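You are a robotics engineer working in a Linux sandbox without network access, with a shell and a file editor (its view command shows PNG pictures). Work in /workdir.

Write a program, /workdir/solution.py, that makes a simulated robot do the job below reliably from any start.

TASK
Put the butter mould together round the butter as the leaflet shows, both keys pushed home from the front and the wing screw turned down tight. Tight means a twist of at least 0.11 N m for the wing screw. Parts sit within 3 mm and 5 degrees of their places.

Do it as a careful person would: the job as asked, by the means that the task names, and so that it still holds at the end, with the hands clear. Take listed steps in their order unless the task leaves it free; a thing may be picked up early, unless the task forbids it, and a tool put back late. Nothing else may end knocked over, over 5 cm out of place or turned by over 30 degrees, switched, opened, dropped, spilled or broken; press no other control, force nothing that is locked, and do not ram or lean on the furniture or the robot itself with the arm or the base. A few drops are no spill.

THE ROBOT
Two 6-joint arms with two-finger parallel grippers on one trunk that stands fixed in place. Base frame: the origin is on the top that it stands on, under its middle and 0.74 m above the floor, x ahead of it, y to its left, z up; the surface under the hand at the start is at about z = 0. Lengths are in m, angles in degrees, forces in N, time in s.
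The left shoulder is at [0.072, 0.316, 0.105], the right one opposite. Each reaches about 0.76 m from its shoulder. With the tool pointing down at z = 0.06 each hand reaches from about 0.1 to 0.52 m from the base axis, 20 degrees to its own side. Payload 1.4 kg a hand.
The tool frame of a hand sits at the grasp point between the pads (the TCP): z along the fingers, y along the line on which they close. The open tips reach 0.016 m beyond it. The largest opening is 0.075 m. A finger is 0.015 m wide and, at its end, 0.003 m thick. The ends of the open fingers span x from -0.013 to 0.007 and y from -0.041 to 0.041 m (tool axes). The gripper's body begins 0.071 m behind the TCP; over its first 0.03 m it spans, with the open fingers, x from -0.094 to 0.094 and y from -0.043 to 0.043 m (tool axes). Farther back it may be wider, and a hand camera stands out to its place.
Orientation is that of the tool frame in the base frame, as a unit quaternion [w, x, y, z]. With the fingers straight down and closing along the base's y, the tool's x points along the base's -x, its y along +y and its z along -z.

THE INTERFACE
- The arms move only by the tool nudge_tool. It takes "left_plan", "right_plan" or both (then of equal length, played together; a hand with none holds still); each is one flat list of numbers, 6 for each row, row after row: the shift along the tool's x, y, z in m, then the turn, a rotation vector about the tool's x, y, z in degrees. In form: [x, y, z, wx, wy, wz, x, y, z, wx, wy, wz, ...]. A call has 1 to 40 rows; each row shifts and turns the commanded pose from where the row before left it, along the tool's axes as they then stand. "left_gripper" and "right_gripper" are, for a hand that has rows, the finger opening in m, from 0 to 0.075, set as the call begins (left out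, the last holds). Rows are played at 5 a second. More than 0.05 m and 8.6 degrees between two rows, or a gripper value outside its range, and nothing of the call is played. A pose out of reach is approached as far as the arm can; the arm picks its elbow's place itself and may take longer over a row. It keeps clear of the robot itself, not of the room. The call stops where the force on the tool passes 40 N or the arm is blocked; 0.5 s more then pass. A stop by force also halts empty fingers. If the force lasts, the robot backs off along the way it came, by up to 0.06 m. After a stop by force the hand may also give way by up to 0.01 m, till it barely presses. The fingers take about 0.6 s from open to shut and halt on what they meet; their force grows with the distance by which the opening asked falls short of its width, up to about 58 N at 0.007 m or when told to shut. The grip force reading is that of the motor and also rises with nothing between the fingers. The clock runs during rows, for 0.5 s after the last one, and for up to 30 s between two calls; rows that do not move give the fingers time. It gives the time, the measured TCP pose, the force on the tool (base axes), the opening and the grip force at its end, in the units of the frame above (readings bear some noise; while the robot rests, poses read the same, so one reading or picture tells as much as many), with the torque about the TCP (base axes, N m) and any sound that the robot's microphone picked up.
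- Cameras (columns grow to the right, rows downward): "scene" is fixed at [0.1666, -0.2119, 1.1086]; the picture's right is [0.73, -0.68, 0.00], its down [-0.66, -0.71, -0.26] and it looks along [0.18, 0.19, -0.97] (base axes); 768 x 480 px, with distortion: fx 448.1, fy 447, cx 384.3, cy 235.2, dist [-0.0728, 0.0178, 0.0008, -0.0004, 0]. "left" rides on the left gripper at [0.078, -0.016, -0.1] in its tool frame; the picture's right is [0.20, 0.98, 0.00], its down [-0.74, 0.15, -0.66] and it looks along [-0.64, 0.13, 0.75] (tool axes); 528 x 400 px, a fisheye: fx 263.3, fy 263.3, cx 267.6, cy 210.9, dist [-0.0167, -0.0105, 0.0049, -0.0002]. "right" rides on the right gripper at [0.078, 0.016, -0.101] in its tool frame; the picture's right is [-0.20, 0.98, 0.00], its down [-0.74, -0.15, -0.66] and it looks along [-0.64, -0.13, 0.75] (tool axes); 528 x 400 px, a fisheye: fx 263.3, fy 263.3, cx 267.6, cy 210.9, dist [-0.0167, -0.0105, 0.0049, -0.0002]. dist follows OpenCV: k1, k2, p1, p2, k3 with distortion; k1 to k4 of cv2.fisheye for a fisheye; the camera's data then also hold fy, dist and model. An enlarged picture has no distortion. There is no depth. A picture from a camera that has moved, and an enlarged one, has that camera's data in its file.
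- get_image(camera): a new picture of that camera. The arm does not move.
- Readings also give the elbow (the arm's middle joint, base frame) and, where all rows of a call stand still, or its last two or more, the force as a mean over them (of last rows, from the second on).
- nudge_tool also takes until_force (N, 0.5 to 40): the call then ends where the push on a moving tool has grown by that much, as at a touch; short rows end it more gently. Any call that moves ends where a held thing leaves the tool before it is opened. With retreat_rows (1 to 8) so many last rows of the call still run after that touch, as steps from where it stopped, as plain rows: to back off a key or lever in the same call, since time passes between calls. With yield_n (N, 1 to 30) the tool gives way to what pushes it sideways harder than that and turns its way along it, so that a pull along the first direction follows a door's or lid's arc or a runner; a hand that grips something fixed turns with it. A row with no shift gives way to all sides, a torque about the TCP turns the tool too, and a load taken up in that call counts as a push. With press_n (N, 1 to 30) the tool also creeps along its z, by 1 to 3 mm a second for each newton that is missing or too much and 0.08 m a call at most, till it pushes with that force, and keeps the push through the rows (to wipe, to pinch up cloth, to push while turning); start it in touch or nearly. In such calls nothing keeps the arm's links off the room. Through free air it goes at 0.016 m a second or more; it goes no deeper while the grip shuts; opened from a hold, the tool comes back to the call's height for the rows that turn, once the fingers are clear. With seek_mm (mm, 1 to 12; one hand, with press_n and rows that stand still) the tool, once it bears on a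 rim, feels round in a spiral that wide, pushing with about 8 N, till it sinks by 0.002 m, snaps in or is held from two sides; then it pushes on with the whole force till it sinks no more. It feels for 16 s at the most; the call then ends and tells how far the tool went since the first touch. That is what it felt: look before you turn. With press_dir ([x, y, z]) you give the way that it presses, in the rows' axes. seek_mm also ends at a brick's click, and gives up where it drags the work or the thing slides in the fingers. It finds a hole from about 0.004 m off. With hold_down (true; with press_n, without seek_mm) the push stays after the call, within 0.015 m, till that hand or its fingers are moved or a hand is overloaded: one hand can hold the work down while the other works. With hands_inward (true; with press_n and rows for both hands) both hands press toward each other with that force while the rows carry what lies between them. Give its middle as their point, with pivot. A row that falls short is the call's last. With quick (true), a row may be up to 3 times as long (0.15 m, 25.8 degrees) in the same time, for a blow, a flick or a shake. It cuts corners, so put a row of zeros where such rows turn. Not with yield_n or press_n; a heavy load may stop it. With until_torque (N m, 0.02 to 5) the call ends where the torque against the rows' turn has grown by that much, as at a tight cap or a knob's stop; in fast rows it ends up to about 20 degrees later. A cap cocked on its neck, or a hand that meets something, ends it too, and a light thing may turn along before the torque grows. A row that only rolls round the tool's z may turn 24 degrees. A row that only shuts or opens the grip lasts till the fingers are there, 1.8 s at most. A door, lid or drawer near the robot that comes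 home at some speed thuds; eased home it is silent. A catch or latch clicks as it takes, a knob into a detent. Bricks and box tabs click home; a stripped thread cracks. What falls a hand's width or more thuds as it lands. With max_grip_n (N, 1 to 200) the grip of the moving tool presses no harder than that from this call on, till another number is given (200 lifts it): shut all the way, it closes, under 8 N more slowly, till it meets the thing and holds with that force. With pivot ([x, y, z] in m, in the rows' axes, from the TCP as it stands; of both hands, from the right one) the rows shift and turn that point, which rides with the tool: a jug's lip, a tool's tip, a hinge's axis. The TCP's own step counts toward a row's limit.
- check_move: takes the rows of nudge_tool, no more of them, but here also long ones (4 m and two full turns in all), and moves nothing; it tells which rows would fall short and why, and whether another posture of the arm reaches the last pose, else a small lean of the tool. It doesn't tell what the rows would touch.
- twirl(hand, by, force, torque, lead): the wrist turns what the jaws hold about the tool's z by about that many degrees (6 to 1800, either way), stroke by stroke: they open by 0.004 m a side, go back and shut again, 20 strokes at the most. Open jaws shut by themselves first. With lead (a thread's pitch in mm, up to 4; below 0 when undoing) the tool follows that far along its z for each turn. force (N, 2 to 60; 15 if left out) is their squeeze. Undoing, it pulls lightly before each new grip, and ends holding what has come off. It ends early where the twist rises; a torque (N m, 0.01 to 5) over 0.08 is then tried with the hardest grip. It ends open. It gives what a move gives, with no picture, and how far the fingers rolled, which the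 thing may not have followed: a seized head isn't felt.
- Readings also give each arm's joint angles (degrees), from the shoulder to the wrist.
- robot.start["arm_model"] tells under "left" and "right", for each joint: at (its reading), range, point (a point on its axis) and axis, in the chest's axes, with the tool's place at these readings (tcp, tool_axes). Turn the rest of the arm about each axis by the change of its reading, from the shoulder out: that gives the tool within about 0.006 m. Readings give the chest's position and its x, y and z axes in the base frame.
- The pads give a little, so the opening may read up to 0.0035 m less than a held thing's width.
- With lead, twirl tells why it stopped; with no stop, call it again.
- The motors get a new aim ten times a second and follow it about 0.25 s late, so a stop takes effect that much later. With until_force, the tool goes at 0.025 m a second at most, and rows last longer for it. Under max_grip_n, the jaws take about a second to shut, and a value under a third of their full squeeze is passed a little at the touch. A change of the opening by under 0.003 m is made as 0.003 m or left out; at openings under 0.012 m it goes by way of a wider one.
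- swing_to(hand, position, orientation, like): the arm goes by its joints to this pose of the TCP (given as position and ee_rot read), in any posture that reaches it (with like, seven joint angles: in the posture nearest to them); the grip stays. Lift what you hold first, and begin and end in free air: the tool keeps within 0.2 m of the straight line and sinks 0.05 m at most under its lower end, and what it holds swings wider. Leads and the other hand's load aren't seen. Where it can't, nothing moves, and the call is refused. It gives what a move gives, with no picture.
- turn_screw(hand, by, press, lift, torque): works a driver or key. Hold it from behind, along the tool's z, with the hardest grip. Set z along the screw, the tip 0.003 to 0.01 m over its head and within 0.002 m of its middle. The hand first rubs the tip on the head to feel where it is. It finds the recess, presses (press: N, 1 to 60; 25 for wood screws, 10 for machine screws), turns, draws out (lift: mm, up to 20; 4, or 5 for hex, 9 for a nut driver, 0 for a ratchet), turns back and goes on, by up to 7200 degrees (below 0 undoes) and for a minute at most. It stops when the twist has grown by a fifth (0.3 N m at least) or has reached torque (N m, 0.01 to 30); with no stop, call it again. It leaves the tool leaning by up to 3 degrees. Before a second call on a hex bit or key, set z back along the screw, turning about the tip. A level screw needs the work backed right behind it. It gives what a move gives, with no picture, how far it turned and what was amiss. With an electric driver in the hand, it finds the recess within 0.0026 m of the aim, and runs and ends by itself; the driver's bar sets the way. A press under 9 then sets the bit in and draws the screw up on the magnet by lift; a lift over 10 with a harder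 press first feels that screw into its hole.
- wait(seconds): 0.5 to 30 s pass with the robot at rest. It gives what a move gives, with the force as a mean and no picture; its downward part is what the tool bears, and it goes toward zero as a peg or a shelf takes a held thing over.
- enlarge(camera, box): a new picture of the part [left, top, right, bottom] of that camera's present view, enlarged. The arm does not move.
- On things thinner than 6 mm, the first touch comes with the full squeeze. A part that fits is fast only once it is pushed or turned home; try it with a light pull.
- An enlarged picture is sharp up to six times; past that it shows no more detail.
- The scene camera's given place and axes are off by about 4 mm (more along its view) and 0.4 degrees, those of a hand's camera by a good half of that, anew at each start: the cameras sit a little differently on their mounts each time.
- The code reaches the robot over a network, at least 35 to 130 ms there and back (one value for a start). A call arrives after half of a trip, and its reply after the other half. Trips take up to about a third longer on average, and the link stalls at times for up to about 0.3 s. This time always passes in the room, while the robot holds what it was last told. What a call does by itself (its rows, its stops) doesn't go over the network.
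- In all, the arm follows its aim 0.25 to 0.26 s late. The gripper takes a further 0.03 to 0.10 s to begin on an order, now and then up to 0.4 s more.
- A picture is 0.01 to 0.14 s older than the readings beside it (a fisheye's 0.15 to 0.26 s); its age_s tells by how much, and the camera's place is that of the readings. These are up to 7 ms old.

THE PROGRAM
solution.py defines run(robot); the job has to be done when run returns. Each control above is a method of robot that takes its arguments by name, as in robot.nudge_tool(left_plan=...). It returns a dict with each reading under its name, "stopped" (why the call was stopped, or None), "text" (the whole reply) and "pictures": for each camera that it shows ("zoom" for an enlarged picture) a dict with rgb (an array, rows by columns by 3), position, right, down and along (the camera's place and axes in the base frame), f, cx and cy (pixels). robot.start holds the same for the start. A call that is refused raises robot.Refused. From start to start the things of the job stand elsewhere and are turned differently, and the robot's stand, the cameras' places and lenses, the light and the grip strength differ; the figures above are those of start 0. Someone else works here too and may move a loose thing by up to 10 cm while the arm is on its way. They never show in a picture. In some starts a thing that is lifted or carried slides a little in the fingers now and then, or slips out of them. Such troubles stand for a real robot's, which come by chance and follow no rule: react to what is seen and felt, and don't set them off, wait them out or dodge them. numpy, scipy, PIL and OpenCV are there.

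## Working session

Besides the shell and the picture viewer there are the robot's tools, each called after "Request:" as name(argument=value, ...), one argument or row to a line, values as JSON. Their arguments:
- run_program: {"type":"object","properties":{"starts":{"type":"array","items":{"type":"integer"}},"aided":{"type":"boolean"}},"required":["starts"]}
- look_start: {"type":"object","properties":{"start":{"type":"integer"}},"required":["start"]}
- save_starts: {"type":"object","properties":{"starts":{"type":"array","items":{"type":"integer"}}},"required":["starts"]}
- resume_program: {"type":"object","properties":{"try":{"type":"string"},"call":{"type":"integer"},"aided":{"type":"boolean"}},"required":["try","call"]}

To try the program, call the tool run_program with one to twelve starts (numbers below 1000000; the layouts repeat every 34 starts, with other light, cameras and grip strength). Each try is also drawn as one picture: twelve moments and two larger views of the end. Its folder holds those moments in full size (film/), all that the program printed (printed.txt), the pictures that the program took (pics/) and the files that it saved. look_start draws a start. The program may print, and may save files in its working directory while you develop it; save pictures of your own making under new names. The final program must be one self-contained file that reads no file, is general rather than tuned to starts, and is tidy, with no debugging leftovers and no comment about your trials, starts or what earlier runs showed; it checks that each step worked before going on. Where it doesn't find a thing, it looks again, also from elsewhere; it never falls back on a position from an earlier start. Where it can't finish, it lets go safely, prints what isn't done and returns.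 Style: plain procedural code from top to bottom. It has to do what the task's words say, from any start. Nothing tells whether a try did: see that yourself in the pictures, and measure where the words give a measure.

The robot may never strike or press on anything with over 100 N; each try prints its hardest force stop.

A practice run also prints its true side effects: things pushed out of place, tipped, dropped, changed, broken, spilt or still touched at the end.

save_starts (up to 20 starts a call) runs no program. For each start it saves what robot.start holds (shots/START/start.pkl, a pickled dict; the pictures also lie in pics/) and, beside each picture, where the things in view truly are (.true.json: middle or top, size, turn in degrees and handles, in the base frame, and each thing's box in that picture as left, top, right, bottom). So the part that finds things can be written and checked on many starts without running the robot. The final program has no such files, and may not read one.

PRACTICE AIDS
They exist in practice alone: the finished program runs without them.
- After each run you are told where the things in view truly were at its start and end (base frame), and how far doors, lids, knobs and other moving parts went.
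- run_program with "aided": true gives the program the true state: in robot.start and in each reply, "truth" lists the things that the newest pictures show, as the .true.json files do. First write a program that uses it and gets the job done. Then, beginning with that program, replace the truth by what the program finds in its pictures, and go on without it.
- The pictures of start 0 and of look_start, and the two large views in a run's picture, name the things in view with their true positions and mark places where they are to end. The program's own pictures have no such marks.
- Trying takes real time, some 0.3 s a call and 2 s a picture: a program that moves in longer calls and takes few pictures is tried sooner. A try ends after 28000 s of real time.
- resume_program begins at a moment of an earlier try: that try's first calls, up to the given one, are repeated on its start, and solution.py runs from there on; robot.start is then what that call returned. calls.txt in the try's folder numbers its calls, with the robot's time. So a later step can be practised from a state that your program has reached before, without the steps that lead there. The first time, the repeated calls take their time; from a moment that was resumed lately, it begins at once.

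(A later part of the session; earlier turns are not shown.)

```bash
cd /workdir; cp -r s s_053; ls runs | tail -12; wc -l s/*; cat mk; grep -v "  look\|  gap\|mount\|  feed\|survey\|lettering\|  stroke\| insert \|  snug\|inspect\|  seat\| pick \|STEP [a-z ]*$" runs/053_start55/trace.txt | head -120
```

```text
051_start74
052_start74
053_start52
053_start55
053_start57
053_start73
053_start74
053_start76
053_start78
053_start79
053_start80
053_start81
   135 s/a_geo.py
   167 s/b_shapes.py
   253 s/c_vision.py
   133 s/d_find.py
    81 s/d_tumbled.py
   170 s/e_clear.py
   240 s/f_arm.py
   163 s/g_survey.py
   191 s/h_look.py
   325 s/i_plan.py
   491 s/j_moves.py
   180 s/k_recover.py
    42 s/y_run.py
   122 s/z_log.py
  2693 total
#!/bin/sh
cd /workdir; cat s/[a-y]_*.py > solution.py; [ "$1" = final ] || cat s/z_log.py >> solution.py
if [ "$1" = resume ]; then echo "_RESUME = ('/workdir/runs/$2/marks.pkl', '$3')" >> solution.py; [ -n "$4" ] && cat $4 >> solution.py; python3 -c "import pickle; print('call', pickle.load(open('runs/$2/marks.pkl','rb'))[0]['$3'][0])"; fi
python3 -m pyflakes solution.py 2>/dev/null; python3 -m py_compile solution.py
  38 drag left (433.3,200.9,0.0,178.6) -> (313.3,200.9,0.0,28.6)
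  61   base at (324.2,191.5,0.0,30.6)
 527 set_down (335.0,-150.0,0.0,30.0)
```

```bash
cd /workdir; cat s/f_arm.py
```

```text
# ---------------------------------------------------------------- moving an arm

ROBOT = {}
ARMS = {hand: dict(offset=np.zeros(6), usual=np.zeros(6), sag=np.zeros(6), pull=np.zeros(6), load=None, barred=[], tried=[]) for hand in SIDE}
THINGS = []
FRICTION = np.array([0.25, 0.7, 0.6, 0.6, 0.45, 0.45]) * DEG
PARKED = np.array([25, -30, 10, 80, 0, 0]) * DEG
UP = np.array([0, 0, 1.0])


class Trouble(Exception):
    """A step did not go as meant; the caller looks again and tries anew."""


def own_side(hand, q):
    return q * (SIDE[hand], 1, 1, 1, SIDE[hand], SIDE[hand])


PARKED_WALLS = {hand: arm_walls(hand, own_side(hand, PARKED)) - (0, 0, 0, 0.01) for hand in SIDE}


def tool_as_read(reply, hand):
    w, x, y, z = reply[hand + '_ee_rot']
    T = shift(*reply[hand + '_position'])
    T[:3, :3] = Rotation.from_quat([x, y, z, w]).as_matrix()
    return T


def camera_as_read(picture):
    T = shift(*picture['position'])
    T[:3, :3] = Rotation.from_matrix(np.c_[picture['right'], picture['down'], picture['along']]).as_matrix()
    return T


def take_readings(reply):
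    for hand, arm in ARMS.items():
        arm.update(q=joints_for(hand, tool_as_read(reply, hand)) + arm['offset'], force=np.array(reply[hand + '_wrist_force']), gap=reply[hand + '_finger_gap'])
    return reply


def begin(robot):
    ROBOT['robot'] = robot
    take_readings(robot.start)
    for hand, arm in ARMS.items():
        T = tool_as_read(robot.start, hand)
        mount = inv(T) @ camera_as_read(robot.start['pictures'][hand])
        arm.update(command=T, aim=arm['q'], given_mount=mount, mount=mount)


def tool(hand):
    return forward(hand, ARMS[hand]['q'])


def room(hand, q):
    """How far a posture is from a stretched arm, from postures that the robot refused, and from the ends of the joints' ranges as read."""
    spare = np.fmin(leeway(q - ARMS[hand]['offset']), (q[..., 2] + 60 * DEG) / 3)
    for barred in ARMS[hand]['barred']:
        spare = np.fmin(spare, np.abs(q - barred).max(-1) - 8 * DEG)
    return spare


def set_offset(hand, offset):
    """Sets by how much the joints truly differ from their readings."""
    arm = ARMS[hand]
    arm.update(q=arm['q'] + offset - arm['offset'], aim=arm['aim'] + offset - arm['offset'], offset=offset)


def command(hand, T):
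    """Sets the commanded pose outright, since rows only change it and no reading tells it."""
    x, y, z, w = Rotation.from_matrix(T[:3, :3]).as_quat()
    try:
        reply = take_readings(ROBOT['robot'].swing_to(hand=hand, position=T[:3, 3].tolist(), orientation=[float(w), float(x), float(y), float(z)]))
        ARMS[hand]['command'] = tool_as_read(reply, hand) if reply['stopped'] else T
    except ROBOT['robot'].Refused:
        ARMS[hand]['command'] = T


def regain(hand):
    """After a stop, aims the arm at where it is."""
    arm = ARMS[hand]
    read = np.clip(arm['q'] - arm['offset'], LOW + 0.3 * DEG, HIGH - 0.3 * DEG)
    command(hand, forward(hand, read))
    arm.update(aim=read + arm['offset'], sag=np.zeros(6), pull=np.zeros(6))


def play(hand, path, opening=None, **options):
    """Sends the arm through these postures, a row each, leading every joint by its friction."""
    arm, rows = ARMS[hand], []
    for q in path:
        arm['pull'] = np.clip(arm['pull'] + (q - arm['aim']) / (0.1 * DEG), -1, 1)
        T = forward(hand, np.clip(q - arm['offset'] + arm['sag'] + arm['pull'] * FRICTION, LOW + 0.3 * DEG, HIGH - 0.3 * DEG))
        step = step_of(inv(arm['command']) @ T)
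        for left in range(int(max(norm(step[:3]) / 0.049, norm(step[3:]) / (8.5 * DEG))) + 1, 0, -1):
            step = step_of(inv(arm['command']) @ T) / left
            arm['command'] = arm['command'] @ shift(*step[:3]) @ screw_motion(np.r_[0, 0, 0, step[3:]])
            rows.append(np.r_[step[:3], step[3:] / DEG])
        arm['aim'] = q
    if opening is not None:
        options[hand + '_gripper'] = float(opening)
    for first in range(0, len(rows), 40):
        reply = take_readings(ROBOT['robot'].nudge_tool(**{hand + '_plan': np.ravel(rows[first:first + 40]).tolist()}, **options))
        fault = reply['stopped'] or next((key for key in reply if 'out of reach' in key), None)
        if fault:
            arm['barred'] += [q for q in (arm['q'], arm['aim']) if not reply['stopped'] and np.abs(q - arm['q']).max() < 25 * DEG]
            regain(hand)
            raise Trouble(f'the {hand} arm stopped: {fault}')
    return reply


def paced(hand, postures, speed=0.2):
    """Rows along the joint path through these postures, at about this speed of the tool (m/s)."""
    dense = np.vstack([np.linspace(a, b, 20, endpoint=False) for a, b in zip(postures, postures[1:])] + [postures[-1]])
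    T = forward(hand, dense)
    steps = inv(T[:-1]) @ T[1:]
    length = np.r_[0, np.cumsum(np.maximum(norm(steps[:, :3, 3]), 0.33 * Rotation.from_matrix(steps[:, :3, :3]).magnitude()) + 1e-9)]
    at = np.linspace(0, length[-1], int(length[-1] / (0.2 * speed)) + 2)[1:]
    return list(np.array([np.interp(at, length, joint) for joint in dense.T]).T)


def leaning(hand, T, angles):
    """Each pose, with the tool's tip leaning away from the shoulder by each of these angles."""
    at = T[..., None, :3, 3]
    about = shift(*np.moveaxis(at, -1, 0)) @ turn('z', np.arctan2(at[..., 1] - ROOT[hand][1], at[..., 0] - ROOT[hand][0]))
    return about @ turn('y', -angles) @ inv(about) @ T[..., None, :, :]


def upright_enough(hand, T):
    """The postures for these poses, with the tool leaning outward, else inward, where the wrist cannot bend or the arm cannot reach."""
    q = joints_for(hand, leaning(hand, T, np.r_[np.arange(0, 50, 0.5), np.arange(0, -30, -0.5)] * DEG))
    fine = (np.abs(q[..., 3] - ARMS[hand]['offset'][3]) < HIGH[3] - 1.2 * DEG) & (q[..., 2] > -62 * DEG)
    if not fine.any(-1).all():
        raise Trouble(f'a pose is beyond the {hand} arm')
    return np.take_along_axis(q, fine.argmax(-1)[..., None, None], -2)[..., 0, :]


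def slide(hand, goal, speed=0.04):
    """Takes the tool to a pose on the straight way."""
    T = forward(hand, ARMS[hand]['aim'])
    way = step_of(inv(T) @ goal)
    poses = np.array([T @ shift(*way[:3] * share) @ screw_motion(np.r_[0, 0, 0, way[3:] * share]) for share in np.linspace(0, 1, 7)])
    postures = upright_enough(hand, poses)
    if np.abs(np.diff(postures, axis=0)).max() > 20 * DEG or leeway(postures - ARMS[hand]['offset']).min() < -8 * DEG:
        raise Trouble(f'the {hand} arm cannot go straight there')
    play(hand, paced(hand, postures, speed))


def move_by(hand, shifts, speed=0.06):
    slide(hand, shift(*shifts) @ forward(hand, ARMS[hand]['aim']), speed)


def lift_clear(hand, height):
    """Takes the tool this far up, or as far out of the way as the arm allows."""
    T = tool(hand)
    outward = unit((T[:3, 3] - ROOT[hand]) * (1, 1, 0))
    for way in (height * way_out(T), 0.06 * way_out(T), -0.05 * T[:3, 2], 0.05 * UP + 0.05 * outward, 0.05 * UP - 0.05 * outward):
        try:
            return move_by(hand, way, 0.08)
        except Trouble:
            pass


def easing(hand, q, away):
    """The last rows into a posture: every joint comes the same way each time, so it stops alike each time."""
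    T = forward(hand, q)
    twists = joint_twists(hand, q)
    sideways = np.sign((twists[:3] - skew(T[:3, 3]) @ twists[3:]).T @ away + 1e-3)
    rates = np.nan_to_num(joints_for(hand, shift(*unit(away) * 0.004) @ T) - q) / DEG
    back = np.where(np.abs(rates) > 0.15, np.sign(rates), sideways) * (0.6, 1, 1, 1, 0.7, 0.7)
    return [q + back * share * DEG for share in (1, 1, 0.65, 0.35, 0.15, 0.05, 0)]


def arrive(hand, q, away, way=(), opening=None):
    """Goes along the way and eases into the posture."""
    last = easing(hand, q, np.array(away, float))
    play(hand, paced(hand, [ARMS[hand]['aim'], *way, last[0]]) + last[1:], opening)


def trim(hand, most=2 * DEG):
    """What the joints now fall short of their aim is made up from the next move on."""
    arm = ARMS[hand]
    arm['sag'] = np.clip(arm['sag'] + 0.6 * (arm['aim'] - arm['q']), -most, most)


def set_fingers(hand, opening):
    play(hand, [ARMS[hand]['aim']], opening)


def balls_of(hand, gap=None):
    arm = ARMS[hand]
    balls = gripper_balls(hand, arm['gap'] if gap is None else gap)
    return np.vstack([balls, load_balls(arm['load']['kind'], arm['held'])]) if arm['load'] else balls


def standing(*but):
    """The things that are in no hand, without these."""
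    skipped = [id(thing) for thing in but] + [id(arm['load']) for arm in ARMS.values()]
    return [thing for thing in THINGS if id(thing) not in skipped]


def surroundings(hand):
    return np.concatenate([obstacles(standing()), PARKED_WALLS[OTHER[hand]]])


def route(hand, goal, gap=None):
    """Postures between the present one and the goal that keep the arm and its load clear."""
    start, balls, rng = ARMS[hand]['aim'], balls_of(hand, gap), np.random.default_rng(1)
    walls = np.concatenate([obstacles(standing()), arm_walls(OTHER[hand], ARMS[OTHER[hand]]['q'])])
    ends = np.array([start, goal])
    at_ends, places = clearance(hand, ends, balls, walls), forward(hand, ends)[:, :3, 3]
    lifts = np.array([0, -0.6, -1, 0.3, 0, 0]) * rng.uniform(0, 40 * DEG, (240, 2, 1))
    scatter = rng.normal(size=(240, 2, 6)) * np.linspace(0, 25 * DEG, 240)[:, None, None] * (0.6, 0.8, 0.8, 1, 1, 1)
    vias = np.clip(ends + lifts + scatter, LOW + 6 * DEG, HIGH - 4 * DEG)
    ways = [ends] + sorted((np.vstack([start, via, goal]) for via in vias), key=lambda way: np.abs(np.diff(way, axis=0)).max(1).sum())
    for margin in (0.03, 0.012):
        for way in ways:
            q = np.array(paced(hand, way, 0.07))
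            frames = links(hand, q)
            need = np.minimum(margin, (at_ends - 2 * MM + 6 * margin * norm(frames[6][:, None, :3, 3] - places)).min(1))
            if norm(frames[4][:, :2, 3] - ROOT[hand][:2]).min() > 0.07 and all(np.all(clearance(hand, q[k::3], balls, walls) > need[k::3]) for k in range(min(3, len(q)))):
                return list(way[1:-1])
    raise Trouble(f'no clear way for the {hand} arm')


def travel(hand, q, away=None, opening=None):
    """Takes the arm to a posture by a clear way; with away, it eases in from that side."""
    set_offset(hand, ARMS[hand]['usual'])
    command(hand, ARMS[hand]['command'])
    way = route(hand, q, None if opening is None else max(opening, ARMS[hand]['gap']))
    ARMS[hand]['sag'] = np.zeros(6)
    if away is None:
        play(hand, paced(hand, [ARMS[hand]['aim'], *way, q]), opening)
    else:
        arrive(hand, q, away, way, opening)


def park(hand):
    if np.abs(ARMS[hand]['aim'] - own_side(hand, PARKED)).max() > 10 * DEG:
        travel(hand, own_side(hand, PARKED))
```

```bash
cd /workdir; cat s/j_moves.py
```

```text
# ---------------------------------------------------------------- picking up and putting down

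def shut(hand, width, force=FIRM):
    """Shuts the fingers on something this wide."""
    for _ in range(4):
        before = ARMS[hand]['gap']
        play(hand, [ARMS[hand]['aim']], 0, max_grip_n=force)
        if ARMS[hand]['gap'] < width + 0.001 or before - ARMS[hand]['gap'] < 0.0005:
            break
    if not width - (0.005 if force == FIRM else 0.007) < ARMS[hand]['gap'] < width + 0.005:
        raise Trouble(f"the {hand} fingers shut to {ARMS[hand]['gap'] / MM:.0f} mm on a thing of {width / MM:.0f} mm")


def first_station(hand, T, above, away):
    """The posture of the first look: 5 cm farther from this pose than the second, or less where the arm lacks the room."""
    for extra in (0.05, 0.025):
        try:
            q = upright_enough(hand, shift(*(above + extra) * away) @ T)
        except Trouble:
            continue
        if room(hand, q) > 0 and clearance(hand, q - ARMS[hand]['offset'], balls_of(hand), FIXTURES) > 0.008:
            return q
    return upright_enough(hand, shift(*above * away) @ T)


def approach(hand, thing, grip, opening, above, loose=0.0, away=UP):
    """Brings the open fingers round a thing from that side, looking at it on the way."""
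    if ARMS[OTHER[hand]]['load'] is not thing:
        park(OTHER[hand])
    ARMS[hand]['tried'].append(joints_for(hand, thing['pose'] @ grip))
    travel(hand, first_station(hand, thing['pose'] @ grip, above, away), away, opening)
    view = look(hand, thing, True, loose, 'on' in thing)[0]
    check_sight(thing, 0.5)
    check_neighbours(view, thing.get('on', thing))
    trim(hand)
    for _ in range(4):
        arrive(hand, upright_enough(hand, shift(*above * away) @ thing['pose'] @ grip), away)
        view = look(hand, thing, False, loose / 3)[0]
        check_sight(thing, 0.5)
        check_neighbours(view, thing.get('on', thing))
        trim(hand)
        if norm((tool(hand) - thing['pose'] @ grip)[:3, 3] - above * away) < 1.3 * MM:
            break
    slide(hand, thing['pose'] @ grip, 0.03)


def draw_back(hand):
    """Draws a held key out of its tenon, if it is in one."""
    key = ARMS[hand]['load']
    if key and key['kind'] == 'key' and 0.125 < key['pose'][2, 3] < 0.14:
        move_by(hand, -0.045 * key['pose'][:3, 1], 0.02)


def grasp(hand, part, grip, kind, away, loose):
    """Comes at the part from that side and shuts the fingers on it; a leaning grip turns it square to the pads."""
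    offsets = apply(part['pose'], SHAPES[part['kind']]['points']) - (part['pose'] @ grip)[:3, 3]
    approach(hand, part, grip, kind['opening'], (offsets @ away)[norm(np.cross(offsets, away)) < 0.045].max() + 0.023, loose, away)
    shut(hand, kind['width'], kind['force'])
    held = turn('x', np.arcsin(grip[2, 1] * (abs(grip[2, 1]) < 0.5))) @ inv(grip)
    ARMS[hand].update(load=part, held=held, seat=held, grip=kind, tried=ARMS[hand]['tried'][:-1])
    part.update(match=1.0, doubts=0, confirmed=False)


def draw_out(hand, goal):
    """Draws the load out of a seat, to this pose of the tool; leaves it there if it is stuck fast."""
    part, seat = ARMS[hand]['load'], tool(hand)
    slide(hand, goal, 0.03)
    lag = (goal - tool(hand))[:3, 3]
    if norm(lag) > 0.012 and ARMS[hand]['force'] @ unit(lag) < -11:
        slide(hand, seat, 0.03)
        let_go(hand)
        part['lost'] = True
        raise Trouble(f"the {part['kind']} is stuck")


def pick(hand, part, grip, spare=None):
    loose = 1.5 * ('on' in part or part['kind'] == 'butter' or part['pose'][2, 2] < 0.99)
    grasp(hand, part, grip, spare or PARTS[part['kind']], way_out(part['pose'] @ grip), loose)
    carrier = part.pop('on', None)
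    part['homes'] = [(carrier, inv(carrier['pose']) @ part['pose'])] if carrier else []
    draw_back(hand)
    draw_out(hand, shift(z=0.02) @ forward(hand, ARMS[hand]['aim']))
    move_by(hand, (0.075 if carrier else 0.04) * UP, 0.08)
    glance(hand)
    check_load(hand)


def load_to(hand, pose):
    """The pose of the tool that puts its load at this pose."""
    return pose @ inv(ARMS[hand]['held'])


def let_go(hand):
    """Opens the fingers and takes them off the part, which counts as lost till they are clear of it."""
    arm = ARMS[hand]
    part = arm['load']
    part.update(pose=tool(hand) @ arm['held'], squeezed=1, lost=True)
    arm['load'] = None
    set_fingers(hand, arm['grip']['width'] + 0.008)
    move_by(hand, 0.02 * UP, 0.03)
    lift_clear(hand, 0.04)
    part['lost'] = False


def set_down(hand, pose, rise=0.0):
    """Sets the load down at a free spot, letting go this much above it."""
    part = ARMS[hand]['load']
    under = [thing for thing in standing() if distance(WALLS[thing['kind']] @ inv(thing['pose']), pose[:3, 3] - 2 * MM * UP) < 0]
    park(OTHER[hand])
    travel(hand, upright_enough(hand, load_to(hand, shift(z=rise + 0.035) @ pose)), UP)
    if under:
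        root = group_of(under[0])[0]
        relative = inv(root['pose']) @ pose
        look(hand, root, True)
        check_sight(root)
        pose = root['pose'] @ relative
    else:
        check_neighbours(glance(hand)[0])
    trim(hand)
    arrive(hand, upright_enough(hand, load_to(hand, shift(z=rise + 0.012) @ pose)), UP)
    slide(hand, load_to(hand, shift(z=rise - (0.002 if under else 0.004)) @ pose), 0.015)
    let_go(hand)
    part['pose'] = pose
    if under and root['kind'] == 'base':
        part['on'] = root


def back_off(hand, opening):
    set_fingers(hand, min(opening, 0.075))
    move_by(hand, -0.07 * tool(hand)[:3, 2])


def hand_over(giver, onward):
    """Passes a part that was taken with a spare grip to the other hand, which takes it the right way round."""
    arm, taker, part = ARMS[giver], OTHER[giver], ARMS[giver]['load']
    _, pose, grip = choose_meeting(giver, part['kind'], inv(arm['held']), arm['grip']['width'], onward)
    if grip is None:
        part['doubts'] = 2
        raise Trouble(f"the {taker} hand cannot take over the {part['kind']}")
    park(taker)
    travel(giver, joints_for(giver, load_to(giver, pose)), UP)
    glance(giver)
    check_load(giver)
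    try:
        grasp(taker, part, grip, PARTS[part['kind']], -(part['pose'] @ grip)[:3, 2], 4.0)
    except Trouble:
        part.update(lost=False, doubts=2)
        back_off(taker, PARTS[part['kind']]['opening'])
        raise
    arm['load'], part['homes'] = None, []
    back_off(giver, arm['grip']['width'] + 0.012)
    park(giver)
    glance(taker)
    check_load(taker)


def empty_hands():
    """Sets down whatever a hand holds."""
    for hand, arm in ARMS.items():
        if arm['load']:
            set_down(hand, *spot_for_load(hand))


def push(part):
    """Slides a part that no hand can take to where one can."""
    choice = choose_push(part)
    if not choice:
        part['berth'] = 12
        of_kind('base')[0].pop('site', None)
        raise Trouble(f"no hand can reach the {part['kind']}")
    hand, T, bear, way = choice
    approach(hand, part, inv(part['pose']) @ T, 0, 0.045, 1.5 * ('on' in part), way_out(T))
    move_by(hand, -bear * UP, 0.02)
    move_by(hand, way, 0.03)
    move_by(hand, 0.06 * way_out(T) - 0.01 * unit(way))
    part.update(pose=shift(*way - 0.012 * unit(way)) @ part['pose'], lost=True)
    find_lost()


def relay(part, onward, keep_out=()):
    """Brings a part to a spot, or into a hand, from which it gets to its place more easily."""
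    if takeable(part, part['pose']) > 0 or part['kind'] == 'butter':
        hand, grip, pose = choose_relay(part, onward, keep_out)
        pick(hand, part, grip)
        return set_down(hand, pose)
    choice = choose_spare(part, onward)
    if not choice:
        return push(part)
    pick(choice[0], part, *choice[1:])
    hand_over(choice[0], onward)


# ---------------------------------------------------------------- putting a part in its place

ASIDES = np.array([(0, 0, 0), (0, 0.5, 2), (1.2, -0.5, 1), (-1.2, 0.8, 1), (2, 0, 2.5), (-2, -0.8, 0)]) * MM


def align(hand, guide, place, away, tolerance, looking=True):
    """Moves the load till the pictures, else the readings, show it at this place, given in the guide's frame; the way in counts less."""
    for _ in range(6):
        arrive(hand, upright_enough(hand, load_to(hand, guide['pose'] @ place)), guide['pose'][:3, :3] @ away)
        if looking:
            look(hand, guide)
            check_sight(guide)
            check_load(hand)
        trim(hand)
        if norm(load_miss(hand, guide, place) * (1 - 0.8 * np.abs(away))).max() < tolerance:
            return


def load_miss(hand, guide, place):
    """How far each corner of the load is from this place, in the guide's axes."""
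    return misplacement(ARMS[hand]['load']['kind'], tool(hand) @ ARMS[hand]['held'], guide['pose'] @ place) @ place[:3, :3].T


def wriggle(hand, guide):
    """Feels sideways and round with a load that is held up, bearing down lightly; True once it sinks."""
    T, height = forward(hand, ARMS[hand]['aim']), tool(hand)[2, 3]
    about = flat(*(T @ ARMS[hand]['held'])[:2, 3], yaw_of(guide['pose']))
    for size, (x, y, yaw), sign in product((1, 1.75), ((0, 2 * MM, 0), (2 * MM, 0, 0), (0, 0, 1.5 * DEG)), (1, -1)):
        slide(hand, shift(z=height - 0.005 - T[2, 3]) @ about @ flat(*np.multiply((x, y, yaw), size * sign)) @ inv(about) @ T, 0.012)
        if tool(hand)[2, 3] < height - 0.0025:
            return True
    return False


def feed(hand, guide, place, start, end, bear):
    """Slides the load from one shift off its place to the other, a little at a time, till it is held up for good."""
    way, length = guide['pose'][:3, :3] @ unit(end - start), norm(end - start)
    wriggles = 0 if bear or ARMS[hand]['load']['kind'] == 'butter' else 2
    for share in np.linspace(0, 1, int(length / 0.009) + 2)[1:]:
        offset = start + share * (end - start) - np.interp(share, (0.45, 0.75), (bear, 0)) * UP
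        before = tool(hand)
        slide(hand, load_to(hand, guide['pose'] @ shift(*offset) @ place), 0.012)
        lag, progress = (forward(hand, ARMS[hand]['aim']) - tool(hand))[:3, 3] @ way, (tool(hand) - before)[:3, 3] @ way
        if lag > 0.004 + bear * (2 if progress < 0.0025 else 4.5):
            if not wriggles or (load_miss(hand, guide, place) - end)[:, 2].max() < 0.004 or not wriggle(hand, guide):
                return
            wriggles -= 1


def let_go_height(hand, pose, task):
    """How far above this pose the load has to be let go for the fingers to keep clear."""
    heights = np.linspace(*task['let_go'], 14)
    balls = releasing_balls(hand, task['kind'])
    spare = distance(obstacles(standing()), apply(load_to(hand, shift(z=heights) @ pose), balls[:, :3])) - balls[:, 3]
    return heights[np.argmax(np.r_[spare.min(1)[:-1] > 2.5 * MM, True])]


def snug_up(hand):
    """Draws a side toward the end by which it is held, so that its far end cannot stay on the groove's rim."""
    move_by(hand, 0.035 * (tool(hand) - tool(hand) @ ARMS[hand]['held'])[:3, 3] * (1, 1, 0), 0.012)


def insert(hand, guide, place, task):
    """Puts the load in its place, given in the guide's frame; where it catches, draws back and aims anew, a little aside."""
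    arm = ARMS[hand]
    hover, near, away = task['hover'], task['near'], unit(np.sign(task['hover']))
    way_out = np.eye(3)[np.abs(near).argmax()] * np.sign(near)
    beside = task['beside'] * SIDE[hand] * (place @ inv(arm['held']))[:3, 1]
    park(OTHER[hand])
    over = guide['pose'] @ shift(*hover + beside) @ place
    for rise in (0.17 - over[2, 3], 0) if over[2, 3] < 0.13 else (0,):
        travel(hand, upright_enough(hand, load_to(hand, shift(z=rise) @ guide['pose'] @ shift(*hover + beside) @ place)), UP)
        look(hand, guide, True)
        check_sight(guide)
    trim(hand)
    base = guide.get('on', guide)
    arm['load']['homes'].insert(0, (base, inv(base['pose']) @ guide['pose'] @ place))
    for aside in ASIDES - np.outer(ASIDES @ way_out, way_out):
        align(hand, guide, shift(*hover + beside) @ place, UP, 3 * MM)
        slide(hand, load_to(hand, guide['pose'] @ shift(*near + beside + (hover - near) * (0.4, 0.4, 0.15)) @ place))
        if task['beside']:
            align(hand, guide, shift(*near + beside) @ place, away, 1.2 * MM)
        align(hand, guide, shift(*near + aside) @ place, away, 0.6 * MM, not task['beside'])
        height = let_go_height(hand, guide['pose'] @ place, task)
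        feed(hand, guide, place, way_out * (near @ way_out) + aside, way_out * height + aside, task['bear'])
        look(hand, guide)
        short = load_miss(hand, guide, place) @ way_out
        if short.max() < height + 0.012 and short.mean() < np.interp(height, task['let_go'], task['within']):
            return
        for station in (way_out * short.mean(), near, hover):
            draw_out(hand, load_to(hand, guide['pose'] @ shift(*station) @ place))
        glance(hand)
        check_load(hand)
    arm['tried'].append(joints_for(hand, load_to(hand, guide['pose'] @ place)))
    arm['load']['doubts'] = sum(np.abs(q - arm['tried'][-1]).max() < 12 * DEG for q in arm['tried'])
    raise Trouble(f"the {task['name']} does not go in")


def nearest_place(part, base, task):
    return min(base['pose'] @ task['places'], key=lambda place: norm(misplacement(part['kind'], part['pose'], place)).max())


def in_place(part, base, task):
    """Whether the part, as last seen, sits in its place; the screw need only stand in its hole."""
    if part.get('on') is not base:
        return False
    if part['kind'] == 'screw':
        at = inv(base['pose']) @ part['pose']
        return norm(at[:2, 3]) < 0.02 and 0.105 < at[2, 3] < 0.1255 and at[2, 2] > np.cos(8 * DEG)
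    miss = misplacement(part['kind'], part['pose'], nearest_place(part, base, task))
    raised, drawn = part['kind'] in BOARDS and miss[:, 2].max() > 0.0035, part['kind'] == 'key' and abs(miss[:, 1].mean()) > 0.002
    return norm(miss).max() < 0.005 and not raised and not drawn


def check_seat(hand, part, base, task):
    """Looks at a part that was just let go; at a board, or at one that does not seem to sit in its place, also from a better viewpoint."""
    expected = inv(base['pose']) @ part['pose']
    look(hand, part, True, 1.0, True)
    if part['kind'] in BOARDS or has_moved(base) or not shows(part) or not in_place(part, base, task):
        part['pose'] = base['pose'] @ expected
        inspect(part)
        check_sight(part)
    if not in_place(part, base, task):
        raise Trouble(f"the {task['name']} does not sit in its place")


def fetch(part, base, task):
    """Gets the part into a hand that can put it in its place, by way of free spots if need be."""
    for _ in range(8):
        onward = onward_merits(part, base, task)
        if onward.max() < 0:
            base.pop('site', None)
            break
        for hand, arm in ARMS.items():
            if arm['load'] is part and arm['grip'] is not PARTS[part['kind']]:
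                hand_over(hand, onward)
        for hand, arm in ARMS.items():
            if arm['load'] is part and placing_merits(hand, part, base, task, inv(arm['held'])[None]).max() > 0:
                return hand
        empty_hands()
        choice = choose_grip(part, onward)
        if choice:
            pick(choice[0], part, choice[1])
            return choice[0]
        relay(part, onward)
    raise Trouble(f"no grip takes the {task['name']} to its place")


def next_part(base, task):
    """Of two like parts the one in hand comes first, then one that is already on the base, then the one that is easier to get."""
    parts = unplaced(task['kind'])
    return max(parts, key=lambda part: (any(arm['load'] is part for arm in ARMS.values()), part.get('on') is base,
                                        choose_grip(part, onward_merits(part, base, task)) is not None, takeable(part, part['pose']) > 0))


def fit_part(base, task):
    part = next_part(base, task)
    if not in_place(part, base, task):
        hand = fetch(part, base, task)
        merit = placing_merits(hand, part, base, task, inv(ARMS[hand]['held'])[None])[:, 0]
        if part['kind'] == 'screw':
            start_screw(hand, base, task, merit > min(0, merit.max() - 1e-6))
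        else:
            insert(hand, base, task['places'][merit.argmax()], task)
        if part['kind'] == 'side':
            snug_up(hand)
        let_go(hand)
        part.update(on=base, pose=part['pose'] if part['kind'] == 'screw' else nearest_place(part, base, task))
        check_seat(hand, part, base, task)
    part.update(task=task['name'], pose=part['pose'] if part['kind'] == 'screw' else nearest_place(part, base, task))


# ---------------------------------------------------------------- the wing screw

PITCH = 0.002
TWISTS = dict(free=[0.09], calm=12, stiff=0)  # torque readings of the free-running screw; degrees turned since the last twist, and against a firm one


def helix(hand, bar, T, angles):
    """The postures that turn the tool from this pose clockwise about the bar's hole, leaning a little if need be, as far as the joints allow."""
    poses = bar['pose'] @ shift(z=-PITCH * angles / (2 * np.pi)) @ turn('z', -angles) @ inv(bar['pose']) @ T
    q = joints_for(hand, leaning(hand, poses, np.arange(0, 8, 0.25) * DEG))
    fine = leeway(q - ARMS[hand]['offset']) > 1.2 * DEG
    return q[np.arange(len(q)), fine.argmax(1)][np.cumprod(fine.any(1)) > 0]


def start_screw(hand, base, task, usable):
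    """Sets the screw into the bar's hole, turned so that the same grip can give it its first part of a turn."""
    arm, bar, places = ARMS[hand], of_kind('bar')[0], base['pose'] @ task['places'][usable]
    angles = np.arange(0, 100, 5) * DEG

    def first_turn(T):
        q = helix(hand, bar, T, angles)
        return q[np.cumprod(clearance(hand, q, balls_of(hand)[:len(gripper_balls(hand, 0))], obstacles(standing())) > 3 * MM) > 0]

    place = max(places, key=lambda place: len(first_turn(load_to(hand, place))) + joint_room(hand, [load_to(hand, shift(*task['near']) @ place)]) / (2 * DEG))
    insert(hand, bar, inv(bar['pose']) @ place, task)
    play(hand, [arm['aim'], *first_turn(forward(hand, arm['aim']))])


def screw_height(screw, bar):
    """How high the screw's tip is over the bar's underside."""
    return (inv(bar['pose']) @ screw['pose'])[2, 3]


def stroke(hand, bar, sweep):
    """Turns the gripped screw by this angle, in small strides once the twist rises; True when it stands against its stop."""
    q = helix(hand, bar, forward(hand, ARMS[hand]['aim']), np.arange(0, sweep, DEG))
    k, twist = 0, 0
    while k < len(q) - 1:
        stride = 10 if TWISTS['calm'] >= 12 else 2 if twist < 0.25 else 1
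        k = min(k + stride, len(q) - 1)
        reading = play(hand, [q[k]])[hand + '_wrist_torque'][2]
        twist = reading - np.median(TWISTS['free'])
        TWISTS['free'] += [reading] * (stride == 10)
        TWISTS['stiff'] += stride * (twist > 0.2)
        TWISTS['calm'] = (TWISTS['calm'] + stride) * (twist < 0.07)
        if twist > 0.42 or TWISTS['stiff'] > 120:
            regain(hand)
            return True
    return False


def turn_down(screw, bar):
    """Turns the screw by half turns, taking the wing anew for each, till it stands against its stop."""
    hand, at = max(SIDE, key=lambda hand: turning_room(hand, bar['pose'])), None
    for _ in range(20):
        middle = turning_poses(hand, bar['pose'], 0.0)
        start = wrap(2 * (yaw_of(screw['pose']) + np.pi / 2 - yaw_of(middle) - 15 * DEG)) / 2 + 15 * DEG
        screw['pose'] = bar['pose'] @ shift(z=screw_height(screw, bar)) @ turn('z', yaw_of(screw['pose']) - yaw_of(bar['pose']))
        if at is None:
            approach(hand, screw, inv(screw['pose']) @ turning_poses(hand, bar['pose'], start), 0.072, 0.045, 1.0)
        else:
            back = upright_enough(hand, turning_poses(hand, bar['pose'], np.linspace(at, start, 24)))
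            play(hand, [*back, back[-1]])
            look(hand, screw, True, 1.0)
            check_sight(screw)
            slide(hand, turning_poses(hand, bar['pose'], start))
        shut(hand, PARTS['screw']['width'])
        held = inv(tool(hand)) @ screw['pose']
        screw['stopped'] = stroke(hand, bar, start + 91 * DEG)
        screw['pose'], at = tool(hand) @ held, wrap(yaw_of(tool(hand)) - yaw_of(middle))
        set_fingers(hand, 0.072)
        if screw['stopped']:
            return move_by(hand, 0.05 * UP)
    raise Trouble('the wing screw does not get tight')


def tighten(base, screw, bar):
    if not in_place(screw, base, STEPS[-1]):
        screw.pop('task', None)
        fit_part(base, STEPS[-1])
    if not screw.get('stopped'):
        turn_down(screw, bar)
    inspect(screw)
    check_sight(screw)
    if screw_height(screw, bar) > 0.0015:
        screw['stopped'] = False
        raise Trouble('the wing screw binds before it is down')


# ---------------------------------------------------------------- sliding the base to where the hands can work on it

def drag(hand, base, grip, way):
    """Takes the base by a post and slides it through these poses."""
    arm = ARMS[hand]
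    approach(hand, base, grip, 0.075, 0.085)
    shut(hand, 0.0317 if abs(grip[1, 1]) > 0.5 else 0.0239)
    held = inv(tool(hand)) @ base['pose']
    q = upright_enough(hand, shift(z=0.001) @ np.array(way) @ grip)
    q[1:-1] = (q[:-2] + 2 * q[1:-1] + q[2:]) / 4
    play(hand, paced(hand, [arm['aim'], *q[1:]], 0.06))
    for _ in range(2):
        trim(hand, 8 * DEG)
        play(hand, [arm['aim']] * 2)
    arm.update(sag=np.zeros(6), pull=np.zeros(6))
    play(hand, [arm['q']] * 2)
    base['pose'] = level(tool(hand) @ held)
    set_fingers(hand, 0.075)
    move_by(hand, 0.1 * UP, 0.08)
    look(hand, base, True)
    check_sight(base, 0.5)


def arrange_base(base):
    for _ in range(10):
        way = plan_base(base)
        if not way:
            return
        empty_hands()
        part = in_the_way(base, way)
        if part:
            relay(part, np.ones((2, len(PARTS[part['kind']]['grips']))), [dict(kind='base', pose=pose) for pose, _ in way])
        else:
            first = way[0][1]
            count = next((k for k, (_, grip) in enumerate(way) if grip != first), len(way))
            drag(list(SIDE)[first // 8], base, POST_GRIPS[first % 8], [pose for pose, _ in way[:count]])
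```

```bash
cd /workdir; grep -n "butter" runs/053_start55/trace.txt | head -30; cat w/calls.py; ls runs/053_start55; cat s/k_recover.py s/y_run.py
```

```text
4:  38 survey leaflet(722.0,-75.0,0.0,-87.0)0.00 base(433.3,200.9,0.0,178.6)0.86 rack(363.2,547.2,0.0,-107.7)0.83 bar(569.3,371.5,0.0,177.7)0.80 butter(412.3,12.7,5.0,89.8)0.75 pattern(197.7,314.7,0.0,-120.5)0.85 press(539.8,62.4,0.0,36.1)0.80 end(285.6,571.9,5.0,-107.7)0.00 end(323.7,559.7,5.0,-107.7)0.00 side(361.9,547.5,5.0,-107.7)0.00 side(400.1,535.4,5.0,-107.7)0.00 screw(439.9,522.5,5.0,-107.4)0.86 slab(412.3,12.7,0.0,89.8)0.00 key(312.1,44.2,0.0,78.6)0.83 key(341.9,-153.6,0.0,102.5)0.80 [-1.09 -0.62 -0.6  -1.64 -0.59  2.16] [-0.11 -0.1  -0.27 -0.45  0.83 -2.32]
31: 110 STEP butter
32: 110 pick left butter (412.3,12.7,5.0,89.8) grip [13.  0. 31.] tilt -3 lean 0  up [0. 0. 1.]
33: 114   look l butter m0.86/263 w0.80 shift [-3.2 -1.3 -3.4]
34: 117   look l butter m0.87/281 w0.84 shift [-1.8  0.5 -0.2]
35: 120   look l butter m0.87/281 w0.85 shift [-1.   0.7 -0.4]
36: 123   look l butter m0.82/282 w0.81 shift [-0.9  0.3  0.5]
39: 129 insert butter
47: 155   look l butter m0.62/258 w0.76 shift [ 1.2  2.6 -0.5] at (-0.4,1.0,43.9,-180.0)
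exec(open('/workdir/w/env.py').read())
log=load(sys.argv[1])
for k in range(int(sys.argv[2]),int(sys.argv[3])+1):
    n,kw,r,t=log[k]
    if n in('get_image','enlarge') or isinstance(r,str): print(k,n,r if isinstance(r,str) else ''); continue
    h=kw.get('hand') or ('left' if 'left_plan' in kw else 'right')
    print(k,n[:5],h[0],len(kw.get(h+'_plan',[]))//6,'g',kw.get(h+'_gripper'),kw.get('max_grip_n'),'t',r['t'],'p',np.round(np.array(r[h+'_position'])/MM),'gap',r[h+'_finger_gap'],'gf',r[h+'_gripper_force'],'F',r[h+'_wrist_force'],*[f'{a}={str(b)[:90]}' for a,b in r.items() if a not in("t","text","pictures","stopped") and "joints allow" not in a and not a.startswith(('left_','right_','chest')) ],(r['stopped'] or '')[:70])
calls.txt
falls.pkl
film
film.png
log.pkl
marks.pkl
pics
printed.txt
solution.py
states.pkl
trace.txt


# ---------------------------------------------------------------- looking again, and recovering from trouble

WANTED = {'base': 1, 'rack': 1, 'pattern': 1, 'butter': 1, 'press': 1, 'bar': 1, 'key': 2, 'screw': 1}


def search(kind, scene, around=None, attitudes=(UPRIGHT,)):
    """Looks for a thing round a spot and then all over the table, till two pictures agree; gives the thing or None, and the pictures."""
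    targets = [] if around is None else [(np.r_[around, 0], np.r_[around, 0.2])] * 4
    views, sightings = [], []
    targets += [(np.array([x, y, 0]), None) for y in (0.45, 0.15, -0.15, -0.45) for x in (0.2, 0.48)]
    while targets and len(views) < 18:
        target, near = targets.pop(0)
        views.append(picture(go_to_see(target, views)))
        thing = spot(kind, views[-1:], scene, attitudes, near)
        if thing:
            same = [other for other in sightings if norm(middle_of(other) - middle_of(thing)) < 0.03]
            if same:
                return max(same + [thing], key=lambda thing: thing['match']), views
            sightings.append(thing)
            targets.insert(0, (middle_of(thing), np.r_[middle_of(thing)[:2], 0.06]))
    return None, views


def views_round(around, reach, scene):
    """Sharp pictures of the place round a spot from three sides, fitted to the known things there."""
    near = [thing for thing in scene if thing['kind'] != 'leaflet' and distance(WALLS[thing['kind']] @ inv(thing['pose']), around) < 0.07]
    groups = [[member for member in scene if member.get('on', member) is root] for root in scene if any(thing.get('on', thing) is root for thing in near)]
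    known, views = [member for group in groups for member in group], []
    for _ in range(3):
        whole = picture(go_to_see(around, views))
        views.append(enlarged(whole, around + reach * np.vstack([np.c_[disc(0.9), np.zeros(24)], 0.4 * UP])))
        if known:
            fit([whole], known, scene, [together([whole, views[-1]], wobble(whole, 2.5))], (9, 5, 3), (2, 1.2))
    if known:
        fit(views, known, scene, [[(view, wobble(view))] for view in views] + [together(group, sliding(group[0], 2, 1)) for group in groups])
    for thing in known:
        if thing['kind'] in PARTS and 'on' not in thing and thing['edges'] > 30 and thing['match'] < 0.4:
            thing['lost'] = True
    return views, 0.5 if any(shows(thing, 0.6) for thing in known) else 2.0


def known_things():
    return [thing for thing in standing() if not thing.get('lost')]


def fallen_near(kind, around, reach):
    """The part as it lies near this spot, in whatever attitude; None if it is not there."""
    views, play = views_round(around, reach, known_things())
    scene = known_things()
    found = tumbled(kind, views, scene, around, reach + 0.03)
    if kind == 'pattern':
        found += [dict(thing, pose=thing['pose'] @ shift(z=0.012) @ turn('x', np.pi)) for thing in found]
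    for thing in found:
        own = [dict(view) for view in views]
        doubts = [[(thing, freedom(shift(*middle_of(thing)), (2, 2, 2), (3, 3, 3)))]] + [[(view, wobble(view, play))] for view in own]
        fit(own, [thing], scene + [thing], doubts, (9, 5, 3), (2, 1.2))
        thing['gain'] = stands_out(thing, own, scene)
    found = [thing for thing in found if thing['match'] > 0.5 and thing['edges'] > 60 and thing['gain'] > 0.3]
    return max(found, key=lambda thing: (thing['match'] + thing['gain'] - 0.7) * thing['edges'], default=None)


def settle(part, scene):
    """Notes what a found part rests on, and takes a slight tilt or height for an error of sight."""
    body, pose, middle = SHAPES[part['kind']], part['pose'], shift(*middle_of(part))
    if part['kind'] in ('bar', 'butter') and pose[2, 2] < 0:
        pose = pose @ shift(z=body['high'][2]) @ turn('x', np.pi)
    steepest = np.abs(pose[2, :3]).argmax()
    tilt = np.cross(pose[:3, steepest] * np.sign(pose[2, steepest]), UP)
    if norm(tilt) < 5 * DEG:
        pose = middle @ screw_motion(np.r_[0, 0, 0, tilt]) @ inv(middle) @ pose
    points = apply(pose, body['points'])
    height = points[:, 2].min() - SHAPES['slab']['high'][2] * (part['kind'] == 'butter')
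    bearing = points if norm(tilt) > 5 * DEG or height > 0.008 else np.r_[middle[:2, 3], 0.003][None]
    for root in [thing.get('on', thing) for thing in scene if distance(WALLS[thing['kind']] @ inv(thing['pose']), bearing).min() < 0.005]:
        if root['kind'] in ('base', 'rack'):
            part['on'] = root
    part['pose'] = pose if 'on' in part or height > 0.008 else shift(z=-height) @ pose


def refind_part(part):
    """Finds a part that has been moved or has fallen, first round the spot where it was last, then all over the table."""
    kind = part['kind']
    found = fallen_near(kind, np.r_[middle_of(part)[:2], 0.025], 0.13)
    for everywhere in (False, True):
        if everywhere:
            found = search(kind, known_things(), middle_of(part)[:2], (*ATTITUDES.get(kind, (UPRIGHT,)), *FALLEN[kind]))[0]
        closer = found and fallen_near(kind, middle_of(found), norm(SHAPES[kind]['high'] - SHAPES[kind]['low']) / 2 + 0.01)
        if closer or found and everywhere:
            part.update(pose=(closer or found)['pose'], confirmed=True)
            return settle(part, known_things())
    raise Trouble(f'the {kind} cannot be found')


def found_at_home(part):
    """Whether a lost part stands on the carrier that it was last on, was lifted from or was being put on."""
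    last_seen, carrier = part['pose'], part.get('on')
    homes = ([(carrier, inv(carrier['pose']) @ last_seen)] if carrier else []) + part.get('homes', [])
    for carrier, place in [home for home in homes if norm((home[0]['pose'] @ home[1] - last_seen)[:2, 3]) < 0.12][:3]:
        part.update(on=carrier, pose=carrier['pose'] @ place)
        if stands_out(part, inspect(part)[1:], standing(part)) > 0.28 and shows(part, 0.55):
            return True
    part['pose'] = last_seen
    return False


def refind(thing):
    """Finds a thing that has been moved or dropped, with all that stands on it."""
    if found_at_home(thing):
        return
    thing.pop('on', None)
    if thing['kind'] in PARTS:
        return refind_part(thing)
    group, kind = group_of(thing), thing['kind']
    members = [inv(thing['pose']) @ member['pose'] for member in group]
    if len(group) > 1:
        kind = 'group'
        SHAPES[kind] = shape('wood', [pr for member, T in zip(group, members) for pr in placed(SHAPES[member['kind']]['prisms'], T)])
    scene = [other for other in THINGS if not any(other is member for member in group)]
    found, _ = search(kind, scene, thing['pose'][:2, 3])
    if not found:
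        raise Trouble(f"the {thing['kind']} cannot be found")
    if thing['kind'] == 'base' and found['pose'][:3, 0] @ thing['pose'][:3, 0] < 0:
        found['pose'] = found['pose'] @ turn('z', np.pi)
    thing['confirmed'] = norm(middle_of(thing) - apply(found['pose'] @ inv(thing['pose']), middle_of(thing))) < 0.015
    for member, T in zip(group, members):
        member['pose'] = found['pose'] @ T


def find_missing():
    """Searches for each thing that the survey did not show."""
    for kind, count in WANTED.items():
        while len(of_kind(kind)) < count:
            thing, views = search('full rack' if kind == 'rack' else kind, THINGS, None, ATTITUDES.get(kind, (UPRIGHT,)))
            if not thing:
                raise Trouble(f'the {kind} cannot be found')
            take_in(thing, views)


def find_lost():
    for thing in THINGS * 2:
        if thing.get('lost'):
            refind(thing)
            del thing['lost']


def recover():
    """Gets the hands clear and finds what is lost."""
    for hand, arm in ARMS.items():
        part = arm['load']
        if part:
            play(hand, [arm['aim']] * 3)
            if arm['gap'] < max(arm['grip']['width'] - 0.007, 0.003):
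                part.update(lost=True, pose=level(tool(hand) @ arm['held']), squeezed=1)
                arm['load'] = None
        if tool(hand)[2, 3] < 0.19:
            if not arm['load']:
                set_fingers(hand, min(0.075, arm['gap'] + 0.012))
            draw_back(hand)
            lift_clear(hand, 0.2 - tool(hand)[2, 3])
    find_lost()
    for hand, arm in ARMS.items():
        part = arm['load']
        if part and part['doubts'] > 1:
            set_down(hand, *spot_for_load(hand))
            part['lost'] = True
            find_lost()


def persist(action, *arguments):
    """Does a thing; after a trouble, recovers and tries again."""
    for attempt in range(8):
        try:
            if attempt:
                recover()
            return action(*arguments)
        except (Trouble, ROBOT['robot'].Refused) as trouble:
            last = trouble
    raise Trouble(str(last))


# ---------------------------------------------------------------- the job

def do_step(base, task):
    if not done(STEPS[7]) and ('site' not in base or norm(misplacement('base', base['pose'], base['site'])).max() > 0.03):
        arrange_base(base)
        base['site'] = base['pose']
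    fit_part(base, task)


def finish():
    base = of_kind('base')[0]
    for task in STEPS:
        if not done(task):
            persist(do_step, base, task)
        for arm in ARMS.values():
            arm.update(barred=[], tried=[])
    persist(tighten, base, of_kind('screw')[0], of_kind('bar')[0])


def withdraw():
    """Sets down what the hands hold and takes them clear of everything."""
    for thing in THINGS:
        thing.pop('lost', None)
    for action in (recover, empty_hands, lambda: park('left'), lambda: park('right')):
        try:
            persist(action)
        except Trouble as trouble:
            print('While withdrawing:', trouble)


def run(robot):
    begin(robot)
    try:
        persist(survey)
        persist(find_missing)
        finish()
    except Trouble as trouble:
        left = [task['name'] for task in STEPS if not done(task)] + ['tightening the wing screw']
        print(f"Stopped because {trouble}. Not done: {', '.join(left)}.")
    withdraw()
```

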